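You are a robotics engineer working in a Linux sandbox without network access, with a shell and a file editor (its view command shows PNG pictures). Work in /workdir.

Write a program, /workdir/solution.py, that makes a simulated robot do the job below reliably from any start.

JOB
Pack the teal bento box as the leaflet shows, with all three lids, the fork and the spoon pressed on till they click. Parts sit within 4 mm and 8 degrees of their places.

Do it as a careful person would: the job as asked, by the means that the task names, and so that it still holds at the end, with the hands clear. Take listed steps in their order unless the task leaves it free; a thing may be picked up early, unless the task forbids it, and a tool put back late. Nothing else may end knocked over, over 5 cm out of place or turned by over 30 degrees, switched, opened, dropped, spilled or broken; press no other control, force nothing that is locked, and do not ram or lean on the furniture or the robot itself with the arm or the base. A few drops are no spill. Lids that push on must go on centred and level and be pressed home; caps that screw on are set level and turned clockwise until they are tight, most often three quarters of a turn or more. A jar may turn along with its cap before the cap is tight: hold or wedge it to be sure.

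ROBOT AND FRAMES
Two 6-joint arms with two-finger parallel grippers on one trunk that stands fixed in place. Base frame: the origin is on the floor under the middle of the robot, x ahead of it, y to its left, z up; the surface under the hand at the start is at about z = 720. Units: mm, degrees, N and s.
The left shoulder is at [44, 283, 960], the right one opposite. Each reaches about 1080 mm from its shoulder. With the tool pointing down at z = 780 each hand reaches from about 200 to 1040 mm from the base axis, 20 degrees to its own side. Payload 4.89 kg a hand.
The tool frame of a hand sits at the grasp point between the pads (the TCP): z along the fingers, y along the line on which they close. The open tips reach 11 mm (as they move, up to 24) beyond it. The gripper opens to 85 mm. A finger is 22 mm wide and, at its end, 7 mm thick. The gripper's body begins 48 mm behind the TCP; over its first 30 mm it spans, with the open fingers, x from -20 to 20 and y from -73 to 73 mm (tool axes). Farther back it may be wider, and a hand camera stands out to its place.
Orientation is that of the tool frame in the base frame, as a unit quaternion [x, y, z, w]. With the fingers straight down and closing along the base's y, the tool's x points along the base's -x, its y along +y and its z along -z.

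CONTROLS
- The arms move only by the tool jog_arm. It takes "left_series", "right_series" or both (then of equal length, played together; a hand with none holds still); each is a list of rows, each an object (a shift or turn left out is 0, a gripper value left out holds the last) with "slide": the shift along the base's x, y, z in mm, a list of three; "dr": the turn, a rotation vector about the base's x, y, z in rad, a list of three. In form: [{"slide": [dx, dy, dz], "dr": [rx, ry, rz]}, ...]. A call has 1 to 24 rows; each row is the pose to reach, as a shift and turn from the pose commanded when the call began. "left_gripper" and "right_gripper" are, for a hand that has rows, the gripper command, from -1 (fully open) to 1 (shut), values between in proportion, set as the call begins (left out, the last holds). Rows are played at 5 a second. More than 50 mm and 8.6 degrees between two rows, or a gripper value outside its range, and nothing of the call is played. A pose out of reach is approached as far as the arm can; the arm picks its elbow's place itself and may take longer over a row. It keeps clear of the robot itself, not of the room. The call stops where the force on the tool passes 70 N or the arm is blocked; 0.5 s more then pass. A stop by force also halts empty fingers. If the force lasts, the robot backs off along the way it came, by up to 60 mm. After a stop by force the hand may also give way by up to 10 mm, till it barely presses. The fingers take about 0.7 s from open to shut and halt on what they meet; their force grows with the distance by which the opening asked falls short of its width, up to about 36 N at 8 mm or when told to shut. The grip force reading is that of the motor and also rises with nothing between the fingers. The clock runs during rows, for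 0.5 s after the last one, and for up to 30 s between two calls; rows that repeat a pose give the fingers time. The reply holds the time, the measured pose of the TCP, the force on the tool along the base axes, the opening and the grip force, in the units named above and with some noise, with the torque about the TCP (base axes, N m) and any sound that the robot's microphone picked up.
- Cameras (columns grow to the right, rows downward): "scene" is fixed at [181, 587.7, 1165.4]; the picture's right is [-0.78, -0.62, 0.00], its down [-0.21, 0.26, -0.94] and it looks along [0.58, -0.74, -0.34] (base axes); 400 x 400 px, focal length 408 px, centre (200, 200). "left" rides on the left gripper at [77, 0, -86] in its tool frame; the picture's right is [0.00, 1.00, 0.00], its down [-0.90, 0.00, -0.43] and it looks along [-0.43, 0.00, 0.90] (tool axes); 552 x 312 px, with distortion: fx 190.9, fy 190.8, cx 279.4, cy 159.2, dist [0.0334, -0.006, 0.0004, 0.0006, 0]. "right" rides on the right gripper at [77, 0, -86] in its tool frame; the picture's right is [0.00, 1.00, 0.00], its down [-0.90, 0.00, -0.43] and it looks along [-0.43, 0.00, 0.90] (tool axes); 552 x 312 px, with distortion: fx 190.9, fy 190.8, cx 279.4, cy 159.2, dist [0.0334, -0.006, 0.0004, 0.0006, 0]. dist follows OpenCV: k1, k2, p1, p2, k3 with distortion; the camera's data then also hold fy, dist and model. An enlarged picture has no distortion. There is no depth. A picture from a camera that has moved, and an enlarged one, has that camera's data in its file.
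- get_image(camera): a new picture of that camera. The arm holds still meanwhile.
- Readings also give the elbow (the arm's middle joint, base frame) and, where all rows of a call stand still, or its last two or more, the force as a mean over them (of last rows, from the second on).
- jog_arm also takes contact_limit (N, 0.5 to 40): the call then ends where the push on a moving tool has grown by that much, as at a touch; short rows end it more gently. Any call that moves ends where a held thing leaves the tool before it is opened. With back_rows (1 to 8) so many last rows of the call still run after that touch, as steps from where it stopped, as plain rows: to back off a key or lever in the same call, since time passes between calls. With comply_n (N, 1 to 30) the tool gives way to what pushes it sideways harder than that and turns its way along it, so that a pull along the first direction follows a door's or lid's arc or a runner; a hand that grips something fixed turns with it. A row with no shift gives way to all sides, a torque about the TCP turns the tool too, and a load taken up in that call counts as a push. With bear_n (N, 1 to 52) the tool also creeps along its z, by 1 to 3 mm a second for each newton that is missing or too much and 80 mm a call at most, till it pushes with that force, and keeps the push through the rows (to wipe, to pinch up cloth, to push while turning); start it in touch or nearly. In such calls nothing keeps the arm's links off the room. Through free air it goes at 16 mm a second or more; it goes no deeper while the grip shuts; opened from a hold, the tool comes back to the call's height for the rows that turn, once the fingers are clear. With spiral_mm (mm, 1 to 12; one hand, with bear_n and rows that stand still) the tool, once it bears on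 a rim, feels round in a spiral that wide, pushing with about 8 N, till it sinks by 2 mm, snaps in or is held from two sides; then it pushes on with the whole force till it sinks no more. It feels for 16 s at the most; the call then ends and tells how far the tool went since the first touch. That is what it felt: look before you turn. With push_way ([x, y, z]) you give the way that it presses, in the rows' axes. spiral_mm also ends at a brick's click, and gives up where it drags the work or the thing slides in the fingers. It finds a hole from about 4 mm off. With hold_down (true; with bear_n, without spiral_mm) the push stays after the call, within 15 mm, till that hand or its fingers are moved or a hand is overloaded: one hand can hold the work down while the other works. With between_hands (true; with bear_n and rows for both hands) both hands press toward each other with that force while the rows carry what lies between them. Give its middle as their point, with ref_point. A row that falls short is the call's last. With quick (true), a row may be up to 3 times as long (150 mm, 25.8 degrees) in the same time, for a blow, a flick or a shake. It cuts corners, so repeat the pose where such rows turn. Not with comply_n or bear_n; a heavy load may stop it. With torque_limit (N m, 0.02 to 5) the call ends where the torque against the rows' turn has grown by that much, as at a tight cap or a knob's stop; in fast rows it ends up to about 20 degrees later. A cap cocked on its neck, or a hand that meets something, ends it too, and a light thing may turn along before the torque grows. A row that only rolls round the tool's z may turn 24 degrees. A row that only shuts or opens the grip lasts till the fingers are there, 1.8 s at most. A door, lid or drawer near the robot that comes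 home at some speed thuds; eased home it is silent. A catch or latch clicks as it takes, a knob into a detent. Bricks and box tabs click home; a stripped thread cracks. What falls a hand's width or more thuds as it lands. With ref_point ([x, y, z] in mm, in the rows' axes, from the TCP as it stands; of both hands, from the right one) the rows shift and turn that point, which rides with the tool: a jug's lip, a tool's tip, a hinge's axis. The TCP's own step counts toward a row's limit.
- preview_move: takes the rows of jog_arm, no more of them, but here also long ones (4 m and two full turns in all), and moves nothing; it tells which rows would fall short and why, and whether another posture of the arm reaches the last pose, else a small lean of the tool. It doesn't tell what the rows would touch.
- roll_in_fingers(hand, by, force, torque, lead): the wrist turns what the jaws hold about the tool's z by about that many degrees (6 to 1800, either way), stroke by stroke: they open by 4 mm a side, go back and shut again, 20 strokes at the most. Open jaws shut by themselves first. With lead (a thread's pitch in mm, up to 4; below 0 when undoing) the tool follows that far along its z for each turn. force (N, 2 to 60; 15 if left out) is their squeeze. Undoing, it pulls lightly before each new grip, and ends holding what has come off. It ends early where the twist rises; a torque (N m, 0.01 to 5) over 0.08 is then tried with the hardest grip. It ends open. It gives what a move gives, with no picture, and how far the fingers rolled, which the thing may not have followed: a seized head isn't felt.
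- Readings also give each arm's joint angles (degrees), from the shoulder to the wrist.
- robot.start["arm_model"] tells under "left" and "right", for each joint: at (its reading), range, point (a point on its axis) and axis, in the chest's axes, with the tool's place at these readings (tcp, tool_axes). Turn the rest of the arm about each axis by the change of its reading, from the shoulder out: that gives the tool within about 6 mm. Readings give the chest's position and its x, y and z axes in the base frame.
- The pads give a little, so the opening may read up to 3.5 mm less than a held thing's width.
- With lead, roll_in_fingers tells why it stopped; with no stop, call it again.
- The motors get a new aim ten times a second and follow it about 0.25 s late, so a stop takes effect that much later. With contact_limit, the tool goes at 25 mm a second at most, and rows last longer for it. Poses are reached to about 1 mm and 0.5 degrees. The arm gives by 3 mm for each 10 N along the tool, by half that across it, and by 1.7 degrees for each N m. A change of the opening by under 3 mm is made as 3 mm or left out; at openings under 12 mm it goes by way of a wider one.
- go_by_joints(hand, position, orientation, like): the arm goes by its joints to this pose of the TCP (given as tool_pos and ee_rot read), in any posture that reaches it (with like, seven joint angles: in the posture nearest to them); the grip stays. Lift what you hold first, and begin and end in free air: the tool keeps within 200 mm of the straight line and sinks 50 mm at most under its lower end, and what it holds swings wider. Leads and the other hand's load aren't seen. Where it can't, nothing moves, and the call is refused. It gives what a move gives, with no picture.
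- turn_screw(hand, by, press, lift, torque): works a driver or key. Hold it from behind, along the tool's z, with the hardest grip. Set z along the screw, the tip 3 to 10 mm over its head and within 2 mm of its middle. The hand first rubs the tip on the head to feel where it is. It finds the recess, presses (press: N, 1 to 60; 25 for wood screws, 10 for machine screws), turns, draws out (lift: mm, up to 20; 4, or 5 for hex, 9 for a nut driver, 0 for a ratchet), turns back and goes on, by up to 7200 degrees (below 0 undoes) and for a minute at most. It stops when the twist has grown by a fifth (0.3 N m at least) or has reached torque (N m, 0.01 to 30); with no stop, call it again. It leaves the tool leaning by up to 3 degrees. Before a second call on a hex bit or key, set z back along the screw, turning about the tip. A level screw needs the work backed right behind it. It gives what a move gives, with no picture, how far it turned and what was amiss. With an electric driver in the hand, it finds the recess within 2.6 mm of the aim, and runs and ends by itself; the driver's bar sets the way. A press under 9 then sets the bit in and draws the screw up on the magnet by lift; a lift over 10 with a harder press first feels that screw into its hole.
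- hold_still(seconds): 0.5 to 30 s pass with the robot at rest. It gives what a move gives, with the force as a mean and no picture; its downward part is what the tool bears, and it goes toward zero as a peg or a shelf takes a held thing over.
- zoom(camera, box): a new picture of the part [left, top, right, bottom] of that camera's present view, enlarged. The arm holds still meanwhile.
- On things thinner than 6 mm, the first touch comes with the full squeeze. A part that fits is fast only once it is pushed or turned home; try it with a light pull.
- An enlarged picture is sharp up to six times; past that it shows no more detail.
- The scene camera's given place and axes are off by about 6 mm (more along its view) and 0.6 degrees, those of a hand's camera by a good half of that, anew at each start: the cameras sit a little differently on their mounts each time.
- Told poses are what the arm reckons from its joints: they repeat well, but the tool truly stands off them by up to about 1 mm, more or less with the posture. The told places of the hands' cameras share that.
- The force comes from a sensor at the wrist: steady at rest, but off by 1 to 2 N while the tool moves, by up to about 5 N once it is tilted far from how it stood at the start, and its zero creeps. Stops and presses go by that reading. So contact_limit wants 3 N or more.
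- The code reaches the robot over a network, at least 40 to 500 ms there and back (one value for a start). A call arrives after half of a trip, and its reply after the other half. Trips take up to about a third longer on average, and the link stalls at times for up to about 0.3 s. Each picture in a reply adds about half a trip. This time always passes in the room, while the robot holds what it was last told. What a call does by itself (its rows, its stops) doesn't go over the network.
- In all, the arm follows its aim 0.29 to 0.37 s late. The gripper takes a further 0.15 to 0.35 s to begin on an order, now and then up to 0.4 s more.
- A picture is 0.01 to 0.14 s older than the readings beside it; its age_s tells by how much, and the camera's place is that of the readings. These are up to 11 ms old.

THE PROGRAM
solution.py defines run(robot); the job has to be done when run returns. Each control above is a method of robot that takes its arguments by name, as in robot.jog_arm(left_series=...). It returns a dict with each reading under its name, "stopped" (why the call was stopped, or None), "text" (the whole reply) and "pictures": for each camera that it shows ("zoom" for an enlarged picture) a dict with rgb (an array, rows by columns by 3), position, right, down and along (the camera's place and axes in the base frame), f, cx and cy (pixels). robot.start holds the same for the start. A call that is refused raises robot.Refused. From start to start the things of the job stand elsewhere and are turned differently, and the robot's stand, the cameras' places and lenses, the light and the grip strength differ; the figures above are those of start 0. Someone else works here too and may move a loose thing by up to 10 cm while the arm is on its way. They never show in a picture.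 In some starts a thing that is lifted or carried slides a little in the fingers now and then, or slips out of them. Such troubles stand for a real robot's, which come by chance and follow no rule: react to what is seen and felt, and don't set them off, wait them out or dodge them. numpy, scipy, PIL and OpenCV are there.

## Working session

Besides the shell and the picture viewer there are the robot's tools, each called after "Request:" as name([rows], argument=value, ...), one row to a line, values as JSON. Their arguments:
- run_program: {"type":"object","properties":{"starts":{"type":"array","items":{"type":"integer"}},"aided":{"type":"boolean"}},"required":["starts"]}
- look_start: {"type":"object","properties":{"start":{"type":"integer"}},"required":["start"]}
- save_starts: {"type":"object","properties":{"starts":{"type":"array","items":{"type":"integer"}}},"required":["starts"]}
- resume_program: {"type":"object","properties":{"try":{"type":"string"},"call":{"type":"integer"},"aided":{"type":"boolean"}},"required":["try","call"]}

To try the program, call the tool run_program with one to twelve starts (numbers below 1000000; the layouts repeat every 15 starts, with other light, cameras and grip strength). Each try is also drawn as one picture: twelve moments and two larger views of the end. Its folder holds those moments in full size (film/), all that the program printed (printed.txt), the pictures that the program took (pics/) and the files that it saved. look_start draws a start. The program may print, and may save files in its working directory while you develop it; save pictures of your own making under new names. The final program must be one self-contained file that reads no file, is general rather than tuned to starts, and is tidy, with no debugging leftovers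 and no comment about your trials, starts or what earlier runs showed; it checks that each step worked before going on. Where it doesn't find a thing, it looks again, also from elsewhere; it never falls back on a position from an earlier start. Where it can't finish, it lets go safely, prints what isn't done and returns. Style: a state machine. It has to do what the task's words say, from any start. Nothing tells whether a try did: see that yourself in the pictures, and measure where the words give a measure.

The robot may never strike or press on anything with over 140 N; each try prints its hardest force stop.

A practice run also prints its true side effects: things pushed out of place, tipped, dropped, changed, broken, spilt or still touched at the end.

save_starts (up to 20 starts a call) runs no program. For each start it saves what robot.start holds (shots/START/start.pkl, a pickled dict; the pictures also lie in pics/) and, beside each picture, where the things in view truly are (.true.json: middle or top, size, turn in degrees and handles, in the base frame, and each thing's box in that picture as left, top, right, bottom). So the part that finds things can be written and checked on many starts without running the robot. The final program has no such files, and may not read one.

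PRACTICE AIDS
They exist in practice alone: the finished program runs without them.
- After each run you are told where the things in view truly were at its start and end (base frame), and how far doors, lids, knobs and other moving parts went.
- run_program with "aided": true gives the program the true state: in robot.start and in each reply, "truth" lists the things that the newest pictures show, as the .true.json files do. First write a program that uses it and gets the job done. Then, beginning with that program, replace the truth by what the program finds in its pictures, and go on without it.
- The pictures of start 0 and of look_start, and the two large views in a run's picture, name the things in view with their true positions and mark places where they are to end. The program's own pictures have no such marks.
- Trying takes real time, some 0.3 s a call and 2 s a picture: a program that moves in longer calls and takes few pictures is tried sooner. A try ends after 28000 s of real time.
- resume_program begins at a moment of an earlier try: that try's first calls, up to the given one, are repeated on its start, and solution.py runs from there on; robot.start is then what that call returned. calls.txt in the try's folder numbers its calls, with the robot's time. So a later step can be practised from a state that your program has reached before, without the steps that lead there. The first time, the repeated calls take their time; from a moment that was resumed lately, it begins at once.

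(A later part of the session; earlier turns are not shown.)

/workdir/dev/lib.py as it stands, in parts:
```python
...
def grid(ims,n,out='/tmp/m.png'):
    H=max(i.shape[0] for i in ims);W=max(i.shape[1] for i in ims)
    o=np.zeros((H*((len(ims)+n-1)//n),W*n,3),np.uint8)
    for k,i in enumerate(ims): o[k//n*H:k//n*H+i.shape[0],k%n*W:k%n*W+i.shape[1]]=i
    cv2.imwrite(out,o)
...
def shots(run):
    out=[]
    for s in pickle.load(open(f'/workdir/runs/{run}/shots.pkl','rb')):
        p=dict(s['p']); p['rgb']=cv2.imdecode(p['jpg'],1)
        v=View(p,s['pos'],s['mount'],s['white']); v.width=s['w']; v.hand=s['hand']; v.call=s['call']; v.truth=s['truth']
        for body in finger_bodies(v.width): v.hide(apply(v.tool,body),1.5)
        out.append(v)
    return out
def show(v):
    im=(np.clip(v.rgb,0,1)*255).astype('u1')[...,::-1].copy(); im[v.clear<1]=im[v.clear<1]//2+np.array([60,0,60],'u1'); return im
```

```bash
cd /workdir && cat src/e_plan.py src/f_hand.py src/g_find.py src/h_task.py
```

```text
# ---------------------------------------------------------------------------------------------
# Planning
# ---------------------------------------------------------------------------------------------

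HOVER = 45.0
TILTS = (0, 8, -8, 16, -16, 24, -24, 32, -32, 40, -40, 48, -48, 56, -56)
AMPLE_ROOM = 14.0
# How much wider than a thing the jaws stand at the least, to take it and to let it go.
TAKING_GAP, LEAVING_GAP = 5.0, 3.5


class Prism:
    """The space under a convex body."""

    def __init__(self, body):
        corners = cv2.convexHull(body[:, :2].astype(np.float32))
        corners = cv2.approxPolyDP(corners, 0.2, True)[:, 0].astype(float)
        normals = unit(np.roll(corners, -1, axis=0) - corners)[:, ::-1] * (1, -1)
        self.normals = normals * np.sign(normals[0] @ (corners[0] - corners.mean(axis=0)))
        self.offsets = np.sum(self.normals * corners, axis=1)
        self.low, self.high, self.top = corners.min(axis=0), corners.max(axis=0), body[:, 2].max()

    def near(self, balls, reach):
        """The numbers of the balls that come within `reach` of it from the side, and their distances."""
        x, y, _, radius = balls.T
        reach = reach + radius
        index = np.flatnonzero((x > self.low[0] - reach) & (x < self.high[0] + reach)
                               & (y > self.low[1] - reach) & (y < self.high[1] + reach))
        return index, (balls[index, :2] @ self.normals.T - self.offsets).max(axis=1) - radius[index]


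class Terrain:
    """All that stands on and around the table."""

    def __init__(self, box, things):
        ground = [block((-1500, 1500), (-1500, 1500), (TABLE_Z - BOARD_Z,)), block(*BOARD, (0,))]
        neighbours = [block((-400, 600), (side * 520, side * 1200), (120,)) for side in (1, -1)]
        leaflet = [block((148 + 0.38 * z, 600), (-240, 240), (z + 60,)) for z in range(0, 300, 60)]
        bodies = [apply(box, body) for body in ground + neighbours + leaflet + fixtures()]
        self.prisms = [Prism(body) for body in bodies + [body for thing in things for body in thing.bodies()]]

    def room(self, balls, ample=AMPLE_ROOM):
        """How far each ball (x, y, z, radius) is, sideways, from all that reaches up to it."""
        flat = balls.reshape(-1, 4)
        order = np.argsort(flat[:, 2] - flat[:, 3])
        flat = np.asfortranarray(flat[order])
        bottoms, room = flat[:, 2] - flat[:, 3], np.full(len(flat), ample)
        for prism in self.prisms:
            index, gaps = prism.near(flat[:np.searchsorted(bottoms, prism.top + 0.5)], ample)
            room[order[index]] = np.minimum(room[order[index]], gaps)
        return room.reshape(balls.shape[:-1])

    def lift_for(self, balls, room):
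        """How far the balls must rise to pass over all that lies within `room` of them."""
        flat = np.asfortranarray(balls.reshape(-1, 4))
        lift = -np.inf
        for prism in self.prisms:
            index, gaps = prism.near(flat, room)
            close = flat[index[gaps < room]]
            lift = max(lift, np.max(prism.top - close[:, 2] + close[:, 3], initial=-np.inf))
        return lift

    def shows(self, points, eye):
        """Which points can be seen from the eye."""
        rays = points[:, None] + np.arange(2, 120, 2.0)[:, None] * unit(eye - points)[:, None]
        return self.room(np.insert(rays + 2 * UP, 3, 0, axis=2), 1.0).min(axis=1) > 0.5


@cache
def jaw_pose(width, low, top, tilt):
    """The tool pose, tilted about y, whose pads reach down to `low` and meet the faces at x = 0."""
    pose = turn("y", tilt) @ DOWN
    pose[2, 3] = low - apply(pose, np.insert(pad_face(width), 1, 0, axis=1))[:, 2].min()
    pad = apply(pose, block(np.linspace(-10, 10, 21), (0,), tip_of(width) - np.arange(1, 36)))
    pose[0, 3] = -pad[pad[:, 2] <= top, 0].mean()
    return pose


def grasps_of(kind, frame, hold):
    """The tool poses of a hold on a thing that rests in the frame, and what each costs."""
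    if hold.lengthwise is not None:
        frame = frame @ shift(x=hold.lengthwise) @ turn("z", 90)
    turns = ROUND[::3] if hold is kind.hold and kind.turns is ROUND else (0, 180)
    options = [(frame @ shift(x=station) @ turn("z", about) @ jaw_pose(hold.width, hold.low, hold.top, tilt),
                abs(station - hold.stations[0]) / (3 if kind is PICK else 15))
               for station in hold.stations for about in turns for tilt in TILTS]
    return [np.array(column) for column in zip(*options)]


def rate_poses(side, poses, opening, terrain):
    """For each tool pose: what it costs to go down to it with the jaws so open, and the room around them."""
    _, first, back = np.unique(np.round(poses.reshape(-1, 16) + 1e-4, 2) + 0.0, axis=0, return_index=True,
                               return_inverse=True)
    poses = poses[first]
    reach = np.minimum(spare_reach(side, poses), spare_reach(side, shift(z=HOVER) @ poses))
    roll = np.abs(roll_of(side, poses))
    tilt = np.degrees(np.arccos(np.clip(-poses[:, 2, 2], -1, 1)))
    able = (reach > 5) & (roll < ROLL_LIMIT) & (tilt < 62)
    rooms = np.zeros(len(poses))
    rooms[able] = terrain.room(robot_balls(side, poses[able], max(opening, 14))).min(axis=1)
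    costs = 18 / np.maximum(rooms + 0.3, 0.3) + (tilt / 22) ** 2 + np.maximum(35 - reach, 0) / 10 + (roll / 170) ** 2
    return np.where(rooms > 0.2, costs, np.inf)[back.ravel()], rooms[back.ravel()]


@dataclass
class Move:
    """One hand's way of taking a thing and setting it down at `place`."""
    cost: float
    side: int
    grasp: np.ndarray
    width: float
    room: float
    place: np.ndarray
    staged: bool = False


def plan_direct(kind, pose, place, sides, terrain):
    """The best single move of a thing from its pose to the place, or None."""
    frame, holds = resting_frame(kind, pose)
    places = np.array([place @ turn("z", about) for about in kind.turns])
    moves = []
    for (rank, hold), side in product(enumerate(holds), sides):
        tools, base = grasps_of(kind, frame, hold)
        taking, rooms = rate_poses(side, tools, hold.width + TAKING_GAP, terrain)
        usable = np.isfinite(taking)
        if not usable.any():
            continue
        grasps = inverse(pose) @ tools[usable]
        setting = rate_poses(side, (places[:, None] @ grasps).reshape(-1, 4, 4), hold.width + LEAVING_GAP, terrain)[0]
        total = setting.reshape(len(places), -1) + (taking + base)[usable] + 4 * rank
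        about, best = np.unravel_index(np.argmin(total), total.shape)
        if np.isfinite(total[about, best]):
            moves.append(Move(total[about, best], side, grasps[best], hold.width, rooms[usable][best], places[about]))
    return min(moves, key=lambda move: move.cost, default=None)


def staging_places(kind, box, terrain):
    """Poses on free spots of the board in which the thing may be set down between two moves."""
    if kind is DIVIDER:
        return []
    if kind is PICK:
        rests = [turn("z", about) @ shift(x=-kind.middle[2]) @ laid_down(kind) for about in range(0, 360, 60)]
    else:
        rests = [turn("z", about) for about in range(0, 360 // len(kind.turns), 45)]
    (front, back), (right, left) = BOARD
    edge = min(kind.radius + 5, 65)
    grid = apply(box, block(np.arange(front + edge, back - edge, 12), np.arange(right + edge, left - edge, 12), (0,)))
    low, high = kind.points.min(axis=0), kind.points.max(axis=0)
    places = []
    for rest in rests:
        footprint = apply(rest, shell(*zip(low, high), 16)) * (1, 1, 0)
        balls = np.insert(grid[:, None] + np.unique(footprint.round(1), axis=0) + 10 * UP, 3, 8, axis=2)
        room = terrain.room(balls, 30.0).min(axis=1)
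        for _ in range(max(3, 6 // len(rests))):
            if room.max() > 0:
                spot = grid[np.argmax(room - 0.005 * np.abs(grid[:, 1]))]
                places.append(shift(*spot) @ rest)
                room[np.linalg.norm(grid - spot, axis=1) < 90] = 0
    return places


def plan_move(kind, pose, place, box, terrain, sides=(1, -1)):
    """The best next move toward the place: straight there, or by way of a free spot on the board."""
    best = plan_direct(kind, pose, place, sides, terrain)
    if best is not None and best.cost < 15:
        return best
    onward = [(plan_direct(kind, spot, place, (1, -1), terrain), spot) for spot in staging_places(kind, box, terrain)]
    for second, spot in sorted((pair for pair in onward if pair[0]), key=lambda pair: pair[0].cost)[:10]:
        first = plan_direct(kind, pose, spot, sides, terrain)
        if first is not None:
            first.cost, first.staged = max(first.cost, second.cost) + 4 + 0.2 * min(first.cost, second.cost), True
            best = first if best is None or first.cost < best.cost else best
    return best


# ---------------------------------------------------------------------------------------------
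# A hand with its camera
# ---------------------------------------------------------------------------------------------

class Blocked(Exception):
    """A move did not end where it should."""


class Hand:
    """One arm: its readings, its moves and its pictures."""

    def __init__(self, robot, name):
        self.robot, self.name = robot, name
        self.side = 1 if name == "left" else -1
        self.lens = robot.start["pictures"][name]
        self.mount, self.white = np.zeros(7), None
        self.heard = ""
        self.read(robot.start)

    def read(self, reply):
        rotation = Rotation.from_quat(reply[self.name + "_ee_rot"]).as_matrix()
        self.pose = pose_of(reply[self.name + "_tool_pos"], rotation)
        self.width = float(np.clip(reply[self.name + "_grip_width"], 0, FULLY_OPEN + 1))
        self.force = np.array(reply[self.name + "_contact_force"])

    def play(self, poses, opening=None, **options):
        """Moves through the poses; returns why the move was stopped, or None."""
        if opening is not None:
            options[self.name + "_gripper"] = float(np.clip(1 - 2 * opening / FULLY_OPEN, -1, 1))
        for first in range(0, len(poses), 24):
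            rows = [{"slide": (pose[:3, 3] - self.pose[:3, 3]).tolist(), "dr": turn_between(self.pose, pose).tolist()}
                    for pose in poses[first:first + 24]]
            reply = self.robot.jog_arm(**{self.name + "_series": rows}, **options)
            self.read(reply)
            self.heard += reply["text"]
            if reply["stopped"]:
                return reply["stopped"]
        return None

    def grip(self, opening):
        self.play([self.pose] * 4, opening)

    def slide(self, goal, step=25.0, **options):
        """Moves in a straight line and settles there."""
        return self.play(straight_path(self.side, self.pose, goal, step) + [goal], **options)

    def within_reach(self, pose, spare=4.0):
        """The pose, drawn level toward the shoulder as far as it takes to reach it."""
        inward = shift(*(2 * unit((SHOULDER * (1, self.side, 1) - pose[:3, 3]) * (1, 1, 0))))
        for _ in range(200):
            if spare_reach(self.side, pose) >= spare:
                break
            pose = inward @ pose
        return pose

    def path_through(self, corners, step=40.0):
        return [row for start, end in zip(corners, corners[1:]) for row in straight_path(self.side, start, end, step)]

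    def level_for(self, corners, terrain, opening, load):
        """The height of the TCP at which the hand and its load clear all along the way."""
        rows = np.array(corners[:1] + self.path_through(corners, 20.0))
        rows[:, 2, 3] = 0
        balls = robot_balls(self.side, rows, opening).reshape(-1, 4)
        carried = np.insert(np.vstack([apply(row, load) for row in rows]), 3, 0, axis=1)
        return terrain.lift_for(np.vstack([balls, carried]), 12.0) + 12.0

    def travel(self, goal, terrain, opening=None, load=np.zeros((0, 3))):
        """Goes up, across and down to the goal; `load` holds points on the held thing, in the tool frame."""
        routes = []
        for back in (0, 70, 140):
            detour = [shift(x=-back) @ self.pose, shift(x=-back) @ goal] if back else []
            corners = [self.pose] + detour + [goal]
            level = self.level_for(corners, terrain, max(self.width, opening or 0), load)
            routes.append((max(level, self.pose[2, 3], goal[2, 3], BOARD_Z + 140) + back / 10, level, corners))
        _, level, corners = min(routes, key=lambda route: route[0])
        high = [self.within_reach(shift(z=max(level - corner[2, 3], 0)) @ corner) for corner in corners]
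        rows = []
        for leg in ([self.pose, high[0]], high, [high[-1], goal]):
            if distance(leg[0], leg[-1]) > 0.5 or leg is high:
                rows += [self.within_reach(row, 1.0) for row in self.path_through(leg) + [leg[-1]]]
        stopped = self.play(rows + [goal], opening)
        if stopped or distance(self.pose, goal) > 5:
            raise Blocked(stopped or "the hand fell short of its goal")

    def viewpoint(self, eye, target, terrain, roll):
        """A tool pose whose camera looks at the target from the eye, or from as near it as the arm gets."""
        inward = 20 * unit((SHOULDER * (1, self.side, 1) - eye) * (1, 1, 0))
        options = []
        for steps in range(16):
            place = eye + steps * inward
            camera = frame_along(place, target - place + (1e-3, 0, 0))
            poses = np.array([camera @ turn("z", about) @ inverse(CAMERA) for about in range(0, 360, 10)])
            rolls, tilts = roll_of(self.side, poses), np.degrees(np.arccos(-poses[:, 2, 2]))
            able = (spare_reach(self.side, poses) > 25) & (np.abs(rolls) < ROLL_LIMIT) & (tilts < 60)
            able &= terrain.room(robot_balls(self.side, poses, FULLY_OPEN) - (0, 0, 20, 0)).min(axis=1) >= AMPLE_ROOM
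            costs = steps + np.abs(rolls - roll) / 30 + (tilts / 45) ** 2
            options += list(zip(costs[able], poses[able]))
        if not options:
            raise Blocked("there is no way to look at that spot")
        return min(options, key=lambda option: option[0])[1]

    def picture(self, left, top, right, bottom):
        """An enlarged picture of that part of the camera's view, with the fingers marked as hiding it."""
        reply = self.robot.zoom(camera=self.name, box=[int(left), int(top), int(right), int(bottom)])
        picture = reply["pictures"]["zoom"]
        if self.white is None:
            self.white = white_of(picture["rgb"])
        view = View(picture, self.pose[:3, 3], self.mount, self.white)
        view.width, self.pose = self.width, view.tool
        for body in finger_bodies(self.width):
            view.hide(apply(view.tool, body), 1.5)
        return view

    def look_at(self, points):
        """A picture that shows the points as large as it can."""
        rows, columns = np.shape(self.lens["rgb"])[:2]
        local = apply(inverse(self.pose @ CAMERA @ nudged(np.eye(4), self.mount)), points)
        pixels = local[:, :2] / np.maximum(local[:, 2:], 30) * self.lens["f"] + (self.lens["cx"], self.lens["cy"])
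        low, high = np.clip([pixels.min(axis=0), pixels.max(axis=0)], 0, (columns, rows))
        half = np.clip(np.max((high - low + 8) / (columns, rows)), 0.2, 0.8) * np.array([columns, rows]) / 2
        middle = np.clip((low + high) / 2, half, (columns, rows) - half)
        return self.picture(*(middle - half), *(middle + half))


# ---------------------------------------------------------------------------------------------
# Finding the box and the parts
# ---------------------------------------------------------------------------------------------

def find_box(view):
    """The box's pose from one picture, or None."""
    teal = ((view.mask("teal") > 0.5) & (view.clear > 0)).astype(np.uint8)
    count, labels, stats, _ = cv2.connectedComponentsWithStats(teal)
    for label in 1 + np.argsort(-stats[1:count, cv2.CC_STAT_AREA])[:3]:
        points = view.on_level(np.argwhere(labels == label)[:, ::-1], BOARD_Z + RIM / 2)
        middle, _, angle = cv2.minAreaRect(points[:, :2].astype(np.float32))
        starts = [shift(*middle, BOARD_Z) @ turn("z", (about + 90) % 180 - 90) for about in (angle, angle + 90)]
        best = max((fit(BOX, start, [view], (30, 30, 8, 0, 0, 10), 25) for start in starts), key=lambda one: one.match)
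        if best.match > 0.55 and best.shown > 0.6:
            return shift(z=BOARD_Z - best.pose[2, 3]) @ best.pose
    return None


def calibrate(views, box):
    """Fits the camera's mount and the box's pose to pictures of the box and the hand's own pads."""
    def errors(values):
        for view in views + pad_views:
            view.set_mount(values[:7])
        pose = nudged(box, values[7:])
        return np.concatenate([edge_errors(edges, pose, view) for edges, view in zip(on_box, views)]
                              + [edge_errors(edges, view.tool, view) for edges, view in zip(on_pads, pad_views)])

    spread = np.array([4, 4, 4, 0.01, 0.01, 0.01, 0.004, 15, 15, 0.3, 1e-6, 1e-6, 0.03])
    values, pad_views = np.zeros(13), [copy(view) for view in views]
    for reach in (12, 9, 6, 4, 3, 2, 1.5, 1.2):
        on_box, on_pads = [], []
        for view, pad_view in zip(views, pad_views):
            bodies = finger_bodies(view.width)
            for one, hiding, margin in ((view, bodies, reach / 2), (pad_view, bodies[2:], 1.0)):
                one.set_mount(values[:7])
                one.clear = np.ones_like(one.clear)
                for body in hiding:
                    one.hide(apply(one.tool, body), margin)
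            on_box.append(find_edges(BOX, nudged(box, values[7:]), view, reach))
            on_pads.append(find_edges(Outline(("dark",), bodies[:2], shade=1), view.tool, pad_view, reach * 0.7))
        values = solve(errors, values, spread, reach / 2)
    seen = sum(edges["seen"] for edges in on_box + on_pads)
    return values[:7], Fit(nudged(box, values[7:]), np.sum(np.abs(errors(values)) < 0.8) / max(seen, 1), 1.0)


class Packer:
    def __init__(self, robot):
        self.robot = robot
        self.hands = {side: Hand(robot, name) for side, name in ((1, "left"), (-1, "right"))}
        self.box, self.boxes, self.things = None, {}, []

    def terrain(self, *without):
        return Terrain(self.box, [thing for thing in self.things if thing not in without])

    def park(self, hand):
        home = shift(430, 450 * hand.side, 1030) @ DOWN
        if distance(hand.pose, home) > 20:
            hand.travel(home, self.terrain())

    def start(self):
        for hand in self.hands.values():
            hand.slide(shift(430, 450 * hand.side, 1030) @ DOWN, 40)
        hand = self.hands[-1]
        for y in (-80, 150, -300):
            hand.slide(shift(640, y, 1080) @ DOWN, 40)
            self.box = find_box(hand.picture(60, 60, 500, 309))
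            if self.box is not None:
                break
        self.views = {}
        for hand in (self.hands[-1], self.hands[1]):
            views = []
            for (x, y, z), roll, opening in (((-90, 0, 290), 0, 85), ((0, 90, 300), -80, 70), ((-60, 30, 420), 0, 55),
                                             ((-40, -60, 290), 80, 40), ((30, 20, 330), 155, 25)):
                eye = self.box[:3, 3] + (x, y * hand.side, z)
                hand.travel(hand.viewpoint(eye, self.box[:3, 3] + 40 * UP, self.terrain(), roll * hand.side), self.terrain(), opening)
                views.append(hand.picture(130, 80, 430, 250))
            hand.mount, found = calibrate(views, self.box)
            self.box = self.boxes[hand.side] = found.pose
            print(hand.name, hand.mount[:3].round(2), np.degrees(hand.mount[3:6]).round(2), (100 * hand.mount[6]).round(2), found.pose[:3, 3].round(2), round(heading(found.pose), 2), round(found.match, 2))
            self.views[hand.name] = []
            for x, y in ((70, 110), (50, 365), (-160, 365), (-160, 110)):
                target = self.box[:3, 3] + (x, y * hand.side, 0)
                hand.travel(hand.viewpoint(target + 390 * UP, target, self.terrain(), roll_of(hand.side, hand.pose)), self.terrain(), 85)
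                self.views[hand.name].append(hand.picture(135, 78, 425, 242))
            self.park(hand)


def run(robot):
    Packer(robot).start()
```

```bash
cd /workdir && cat dev/lib.py dev/dbg.py dev/t1.py dev/build.sh dev/mont.py
```

```text
import pickle,sys,numpy as np,cv2
np.set_printoptions(precision=2,suppress=True,linewidth=160)
import glob
for _f in sorted(glob.glob('/workdir/src/[a-y]_*.py')): exec(compile(open(_f).read(),_f,'exec'))
def load(run): return pickle.load(open(f'/workdir/runs/{run}/pics.pkl','rb'))
def draw(view,outline,pose,reach=2,s=1):
    im=(np.clip(view.rgb,0,1)*255).astype('u1')[...,::-1].copy()
    im[view.clear<1]=im[view.clear<1]//2+np.array([60,0,60],'u1')
    im=cv2.resize(im,None,fx=s,fy=s)
    sp,_,_=outline_points(outline,pose,view)
    for u in view.project(apply(pose,sp)): cv2.circle(im,tuple(int(round((a+.5)*s-.5)) for a in u),0,(255,255,255),1+(s>1))
    e=find_edges(outline,pose,view,reach)
    for u in e['pixels']: cv2.circle(im,tuple(int(round((a+.5)*s-.5)) for a in u),0,(0,0,0),1)
    return im
def grid(ims,n,out='/tmp/m.png'):
    H=max(i.shape[0] for i in ims);W=max(i.shape[1] for i in ims)
    o=np.zeros((H*((len(ims)+n-1)//n),W*n,3),np.uint8)
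    for k,i in enumerate(ims): o[k//n*H:k//n*H+i.shape[0],k%n*W:k%n*W+i.shape[1]]=i
    cv2.imwrite(out,o)
def mortho(view,pose,xr,yr,s=4,grid=10):
    import ortho
    p=dict(position=view.eye,right=view.pose[:3,0],down=view.pose[:3,1],along=view.pose[:3,2],f=view.focal,cx=view.centre[0]+.5,cy=view.centre[1]+.5,rgb=(np.clip(view.rgb,0,1)*255).astype('u1'))
    return ortho.ortho(p,pose[:3,3],pose[:3,0],pose[:3,1],xr,yr,s,grid)
def shapefit(mk,shape0,sspread,pose0,pspread,views,mount=None,reaches=(10,6,3,1.5,1,1),mspread=None):
    """fit shape params + pose (+ mount); outline points are re-linearised via the shape's numeric derivative"""
    ns=len(shape0); x=np.r_[np.zeros(6),shape0,mount if mount is not None else []]
    prior=np.r_[np.zeros(6),shape0,np.zeros(6) if mount is not None else []]
    sp=np.r_[pspread,sspread,([4,4,4,.01,.01,.01] if mspread is None else mspread) if mount is not None else []]
    for reach in reaches:
        if mount is not None:
            for v in views: v.set_mount(x[-6:])
        o=mk(*x[6:6+ns]); pose=nudged(pose0,x[:6])
        E=[find_edges(o,pose,v,reach) for v in views]
        V0=np.vstack(list(o.bodies)+list(o.loops)); D=[]
        for k in range(ns):
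            y=x[6:6+ns].copy(); y[k]+=1e-3; o2=mk(*y); D.append((np.vstack(list(o2.bodies)+list(o2.loops))-V0)/1e-3)
        DE=[]
        for e in E:
            d=np.linalg.norm(e['spots'][:,None]-V0,axis=2)
            # on a segment between two vertices: find the pair
            W=np.zeros_like(d)
            for i in range(len(d)):
                c=np.argsort(d[i])[:min(len(V0),250)]; a=c[0]
                u=V0[c]-V0[a]; L=np.linalg.norm(u,axis=1)+1e-9; t=np.clip(u@(e['spots'][i]-V0[a])/L**2,0,1)
                r=np.linalg.norm(V0[a]+t[:,None]*u-e['spots'][i],axis=1); j=np.argmin(r)
                W[i,a]+=1-t[j]; W[i,c[j]]+=t[j]
            DE.append(np.array([W@dk for dk in D]).reshape(ns,len(d),3))
        x0=x.copy()
        def err(x):
            out=[]
            for v,e,de in zip(views,E,DE):
                if mount is not None: v.set_mount(x[-6:])
                e2=dict(e); e2['spots']=e['spots']+np.tensordot(x[6:6+ns]-x0[6:6+ns],de,1)
                out.append(edge_errors(e2,nudged(pose0,x[:6]),v))
            return np.concatenate(out)
        x=solve(err,x,sp,reach/2,prior)
    r=err(x)
    return nudged(pose0,x[:6]),x[6:6+ns],x[6+ns:],(np.median(abs(r)),len(r),sum(e['seen'] for e in E))
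M0=np.r_[-1.05,-0.05,-4.3,np.radians([.125,-.37,-.18]),0.0005]
def mkview(p,h='right',m=M0,white=np.ones(3)):
    v=View(p,p['state'][h+'_tool_pos'],m,white); v.w=p['state'][h+'_grip_width']; return v
def tri(vs,px):
    A=np.zeros((3,3));b=np.zeros(3);L=[]
    for v,u in zip(vs,px):
        d=unit(v.pose[:3,:3]@np.r_[(np.array(u)-v.centre)/v.focal,1]); Q=np.eye(3)-np.outer(d,d); A+=Q;b+=Q@v.eye;L.append((Q,v.eye))
    x=np.linalg.solve(A,b); return x,[round(float(np.linalg.norm(Q@(x-e))),2) for Q,e in L]
def shots(run):
    out=[]
    for s in pickle.load(open(f'/workdir/runs/{run}/shots.pkl','rb')):
        p=dict(s['p']); p['rgb']=cv2.imdecode(p['jpg'],1)
        v=View(p,s['pos'],s['mount'],s['white']); v.width=s['w']; v.hand=s['hand']; v.call=s['call']; v.truth=s['truth']
        for body in finger_bodies(v.width): v.hide(apply(v.tool,body),1.5)
        out.append(v)
    return out
def show(v):
    im=(np.clip(v.rgb,0,1)*255).astype('u1')[...,::-1].copy(); im[v.clear<1]=im[v.clear<1]//2+np.array([60,0,60],'u1'); return im


# ---- development only ----
import pickle as _pk
_shots=[]
_picture=Hand.picture
class _Spy:
    def __init__(s,r): s._r=r; s.start=r.start; s.Refused=r.Refused; s.last=r.start; s.n=0; s.truth={}
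    def __getattr__(s,k):
        f=getattr(s._r,k)
        def g(**kw):
            s.last=f(**kw); s.n+=1
            if s.last.get('truth'): s.truth=s.last['truth']
            return s.last
        return g
def _pic(self,*b):
    v=_picture(self,*b); p=dict(self.robot.last['pictures']['zoom'])
    p['jpg']=cv2.imencode('.png',np.asarray(p.pop('rgb')))[1]
    _shots.append(dict(p=p,pos=v.tool[:3,3].copy(),mount=self.mount.copy(),white=self.white,w=self.width,hand=self.name,call=self.robot.n,truth=self.robot.last.get('truth')))
    return v
Hand.picture=_pic
_run=run
def run(robot):
    np.set_printoptions(precision=1,suppress=True,linewidth=200)
    try: _run(_Spy(robot))
    finally: _pk.dump(_shots,open('shots.pkl','wb'))
import sys,json,time; sys.path.insert(0,'/workdir/dev')
from lib import *
NAMES={'divider':DIVIDER,'tofu':TOFU_POT,'pepper':PEPPER_POT,'pot lid':POT_LID,'carrot':CARROT_CUP,'broccoli':BROCCOLI_CUP,'wrap':WRAP,'pick':PICK,'bento lid':BIG_LID,'ice':ICE_PACK,'fork':FORK,'spoon':SPOON}
def layout(s):
    T={}
    for f in glob.glob(f'shots/{s}/pics/*.true.json'):
        d=json.load(open(f)); d=d if isinstance(d,list) else d.get('things',d)
        for t in d: T[(t['name'],tuple(t.get('centre',t.get('top',()))))]=t
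    th=[]
    for t in T.values():
        k=[v for n,v in NAMES.items() if n in t['name']]
        if not k or 'pusher' in t['name']: continue
        k=k[0]; c=np.array(t['centre']); y=t['yaw']
        if k is DIVIDER: R=turn('z',y+90)
        elif k is PICK: R=turn('z',y-90)@turn('y',90)
        elif k is BIG_LID: R=turn('z',y+180)
        elif k in(FORK,SPOON): R=turn('z',y+180)
        else: R=turn('z',y)
        p=shift(*c)@R@shift(*-k.middle)
        if k is not PICK and t['tilt']>2: p[2,3]=729
        if k is PICK: p[2,3]=(735.35 if c[2]>730 else 726.35)
        elif k not in (FORK,SPOON): p[2,3]=729 if p[2,3]>724 else 720
        th.append(Thing(k,p))
    f=[t for t in th if t.kind is FORK]
    d=[t for t in th if t.kind is DIVIDER]
    B=shift(f[0].middle[0]+100,f[0].middle[1]+276,729) if f else shift(d[0].middle[0]-20,min(t.middle[1] for t in d)-360,729)
    return B,th
if __name__=='__main__':
  for s in map(int,sys.argv[1:]):
    B,th=layout(s); L=B@shift(z=40)@turn('z',90)
    S=[(DIVIDER,B@shift(0,-37,3)),(DIVIDER,B@shift(0,37,3)),(PEPPER_POT,B@shift(37,-75,3)),(TOFU_POT,B@shift(-37,-75,3)),(POT_LID,B@shift(37,-75,24.3)),(POT_LID,B@shift(-37,-75,24.3)),(CARROT_CUP,B@shift(37,0,3)),(BROCCOLI_CUP,B@shift(-37,0,3)),(WRAP,B@shift(37,75,3)),(WRAP,B@shift(-37,75,3)),(PICK,B@shift(37,75,15)),(PICK,B@shift(-37,75,15)),(BIG_LID,L),(ICE_PACK,L@shift(0,-49,11)),(FORK,L@shift(-1,32,15)),(SPOON,L@shift(-1,64,15))]
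    out=[];t0=time.time()
    for k,pl in S:
        c=[t for t in th if t.kind is k and not t.packed]
        if not c: out.append(k.name[:5]+':?'); th.append(Thing(k,pl,True)); continue
        ms=[(plan_move(k,t.pose,pl,B,Terrain(B,[o for o in th if o is not t])),t) for t in c]
        ms=[m for m in ms if m[0]]
        if not ms: out.append(k.name[:5]+':NONE'); t=c[0]
        else:
            m,t=min(ms,key=lambda m:m[0].cost)
            out.append('%s:%s%.0f%s/%.0f'%(k.name[:5],'LR'[m.side<0],m.cost,'s'*m.staged,lean(m.place@m.grasp@DOWN))+'/%.1f'%rate_poses(m.side,(m.place@m.grasp)[None],m.width+LEAVING_GAP,Terrain(B,[o for o in th if o is not t]))[1][0])
        t.pose=pl@shift(z=-8*(k is PICK));t.packed=True
    print(s,B[:2,3],'%.0fs'%(time.time()-t0),' '.join(out),flush=True)
#!/bin/bash
cd /workdir; cat src/[a-y]_*.py > solution.py
[ "$1" = final ] || cat dev/dbg.py $1 >> solution.py
python -m py_compile solution.py && wc -l solution.py; rm -rf __pycache__
import sys,cv2,numpy as np
# usage: mont.py out ncols [rot] files...
out=sys.argv[1]; n=int(sys.argv[2]); fs=sys.argv[3:]
rot=False
if fs[0]=='rot': rot=True; fs=fs[1:]
ims=[cv2.imread(f) for f in fs]
H=max(i.shape[0] for i in ims);W=max(i.shape[1] for i in ims)
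o=np.zeros((H*((len(ims)+n-1)//n),W*n,3),np.uint8)
for k,i in enumerate(ims):
    if rot: i=i[::-1,::-1].copy()
    cv2.putText(i,fs[k].split('/')[-1][:-4],(3,12),0,.45,(0,0,255),1)
    o[k//n*H:k//n*H+i.shape[0],k%n*W:k%n*W+i.shape[1]]=i
cv2.imwrite(out,o)
```

```bash
cd /workdir && cat > dev/t3.py <<'E'
import sys; sys.path.insert(0,'/workdir/dev')
from lib import *
V=shots(sys.argv[1])
grid([show(V[i]) for i in (6,7,8,9,15,16,17,18)],3)
print(V[6].truth)
E
python dev/t3.py 014_start0; cat runs/014_start0/printed.txt; cat shots/0/pics/000_scene.true.json | head -c 2500
```

```text
[{'name': 'green box divider', 'centre': [817.0, 215.0, 747.0], 'size': [3.0, 150.0, 36.0], 'yaw': -90.0, 'tilt': 0, 'foot_top_z': [729.0, 765.0]}, {'name': 'green box divider', 'centre': [817.0, 180.0, 747.0], 'size': [3.0, 150.0, 36.0], 'yaw': -90.0, 'tilt': 0, 'foot_top_z': [729.0, 765.0]}, {'name': 'tofu spread pot', 'centre': [937.0, 151.0, 739.0], 'size': [47.0, 47.0, 28.0], 'yaw': 167.0, 'tilt': 17, 'foot_top_z': [718.0, 761.0]}, {'name': 'pepper spread pot', 'centre': [895.0, 61.0, 743.0], 'size': [47.0, 47.0, 28.0], 'yaw': -179.0, 'tilt': 0, 'foot_top_z': [729.0, 757.0]}, {'name': 'green broccoli cup', 'centre': [699.0, 211.0, 747.0], 'size': [48.0, 48.0, 36.0], 'yaw': -168.0, 'tilt': 0, 'foot_top_z': [729.0, 765.0]}, {'name': 'yellow carrot cup', 'centre': [817.0, -12.0, 747.0], 'size': [48.0, 48.0, 36.0], 'yaw': -21.0, 'tilt': 0, 'foot_top_z': [729.0, 765.0]}, {'name': 'pinwheel wrap', 'centre': [652.0, 137.0, 742.0], 'size': [42.0, 42.0, 26.0], 'yaw': 86.0, 'tilt': 0, 'foot_top_z': [729.0, 755.0]}, {'name': 'red food pick', 'centre': [606.0, -187.0, 735.0], 'size': [13.0, 13.0, 35.0], 'yaw': 97.0, 'tilt': 88, 'foot_top_z': [728.0, 742.0]}, {'name': 'pinwheel wrap', 'centre': [631.0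, 55.0, 742.0], 'size': [42.0, 42.0, 26.0], 'yaw': 63.0, 'tilt': 0, 'foot_top_z': [729.0, 755.0]}, {'name': 'red food pick', 'centre': [699.0, 17.0, 735.0], 'size': [13.0, 13.0, 35.0], 'yaw': 34.0, 'tilt': 88, 'foot_top_z': [728.0, 742.0]}, {'name': 'blue ice pack', 'centre': [664.0, -265.0, 738.0], 'size': [120.0, 46.0, 18.0], 'yaw': -104.0, 'tilt': 0, 'foot_top_z': [729.0, 747.0]}, {'name': 'purple pot lid', 'centre': [795.0, 101.0, 734.0], 'size': [54.0, 54.0, 10.0], 'yaw': -39.0, 'tilt': 0, 'foot_top_z': [729.0, 739.0]}, {'name': 'purple pot lid', 'centre': [622.0, -41.0, 734.0], 'size': [54.0, 54.0, 10.0], 'yaw': -10.0, 'tilt': 0, 'foot_top_z': [729.0, 739.0]}, {'name': 'green bento lid', 'centre': [825.0, -448.0, 746.0], 'size': [236.0, 166.0, 35.0], 'yaw': 83.0, 'tilt': 0, 'foot_top_z': [729.0, 764.0]}, {'name': 'orange lunch fork', 'centre': [697.0, -456.0, 741.0], 'size': [126.0, 22.0, 9.0], 'yaw': -90.0, 'tilt': 0, 'foot_top_z': [737.0, 746.0]}, {'name': 'pink lunch spoon', 'centre': [637.0, -456.0, 741.0], 'size': [126.0, 26.0, 9.0], 'yaw': -90.0, 'tilt': 0, 'foot_top_z': [737.0, 746.0]}]
right [-0.8  0.1 -5.9] [ 0.1 -0.4 -0.1] 0.51 [ 797.  -179.3  729.3] -0.09 0.92
left [ 5.7 -0.2 -1.1] [ 0.3 -0.   0.1] 0.9 [ 797.8 -180.   730. ] -0.1 0.95
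{"time_s": 0.0, "things": [{"name": "green box divider", "centre": [817.0, 215.0, 747.0], "size": [3.0, 150.0, 36.0], "yaw": -90.0, "tilt": 0, "foot_top_z": [729.0, 765.0], "box": [44, 265, 93, 307]}, {"name": "green box divider", "centre": [817.0, 180.0, 747.0], "size": [3.0, 150.0, 36.0], "yaw": -90.0, "tilt": 0, "foot_top_z": [729.0, 765.0], "box": [59, 258, 108, 296]}, {"name": "tofu spread pot", "centre": [937.0, 151.0, 739.0], "size": [47.0, 47.0, 28.0], "yaw": 167.0, "tilt": 17, "foot_top_z": [718.0, 761.0], "box": [49, 248, 72, 267]}, {"name": "pepper spread pot", "centre": [895.0, 61.0, 743.0], "size": [47.0, 47.0, 28.0], "yaw": -179.0, "tilt": 0, "foot_top_z": [729.0, 757.0], "box": [94, 238, 115, 257]}, {"name": "green broccoli cup", "centre": [699.0, 211.0, 747.0], "size": [48.0, 48.0, 36.0], "yaw": -168.0, "tilt": 0, "foot_top_z": [729.0, 765.0], "box": [94, 294, 122, 322]}, {"name": "yellow carrot cup", "centre": [817.0, -12.0, 747.0], "size": [48.0, 48.0, 36.0], "yaw": -21.0, "tilt": 0, "foot_top_z": [729.0, 765.0], "box": [141, 237, 162, 256]}, {"name": "pinwheel wrap", "centre": [652.0, 137.0, 742.0], "size": [42.0, 42.0, 26.0], "yaw": 86.0, "tilt": 0, "foot_top_z": [729.0, 755.0], "box": [145, 288, 169, 313]}, {"name": "red food pick", "centre": [606.0, -187.0, 735.0], "size": [13.0, 13.0, 35.0], "yaw": 97.0, "tilt": 88, "foot_top_z": [728.0, 742.0], "box": [260, 246, 275, 253]}, {"name": "pinwheel wrap", "centre": [631.0, 55.0, 742.0], "size": [42.0, 42.0, 26.0], "yaw": 63.0, "tilt": 0, "foot_top_z": [729.0, 755.0], "box": [184, 275, 205, 298]}, {"name": "red food pick", "centre": [699.0, 17.0, 735.0], "size": [13.0, 13.0, 35.0], "yaw": 34.0, "tilt": 88, "foot_top_z": [728.0, 742.0], "box": [178, 265, 185, 275]}, {"name": "blue ice pack", "centre": [664.0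, -265.0, 738.0], "size": [120.0, 46.0, 18.0], "yaw": -104.0, "tilt": 0, "foot_top_z": [729.0, 747.0], "box": [241, 222, 286, 242]}, {"name": "purple pot lid", "centre": [795.0, 101.0, 734.0], "size": [54.0, 54.0, 10.0], "yaw": -39.0, "tilt": 0, "foot_top_z": [729.0, 739.0], "box": [108, 264, 134, 281]}, {"name": "purple pot lid", "centre": [622.0, -41.0, 734.0], "size": [54.0, 54.0, 10.0], "yaw": -10.0, "tilt": 0, "foot_top_z": [729.0, 739.0], "box": [214, 264, 239, 281]}, {"name": "green bento lid", "centre": [825.0, -448.0, 746.0], "size": [236.0, 166.0, 35.0], "yaw": 83.0, "tilt": 0, "foot_top_z": [729.0, 764.0], "box": [213, 186, 293, 217]}, {"name": "orange lunch fork", "centre": [
```

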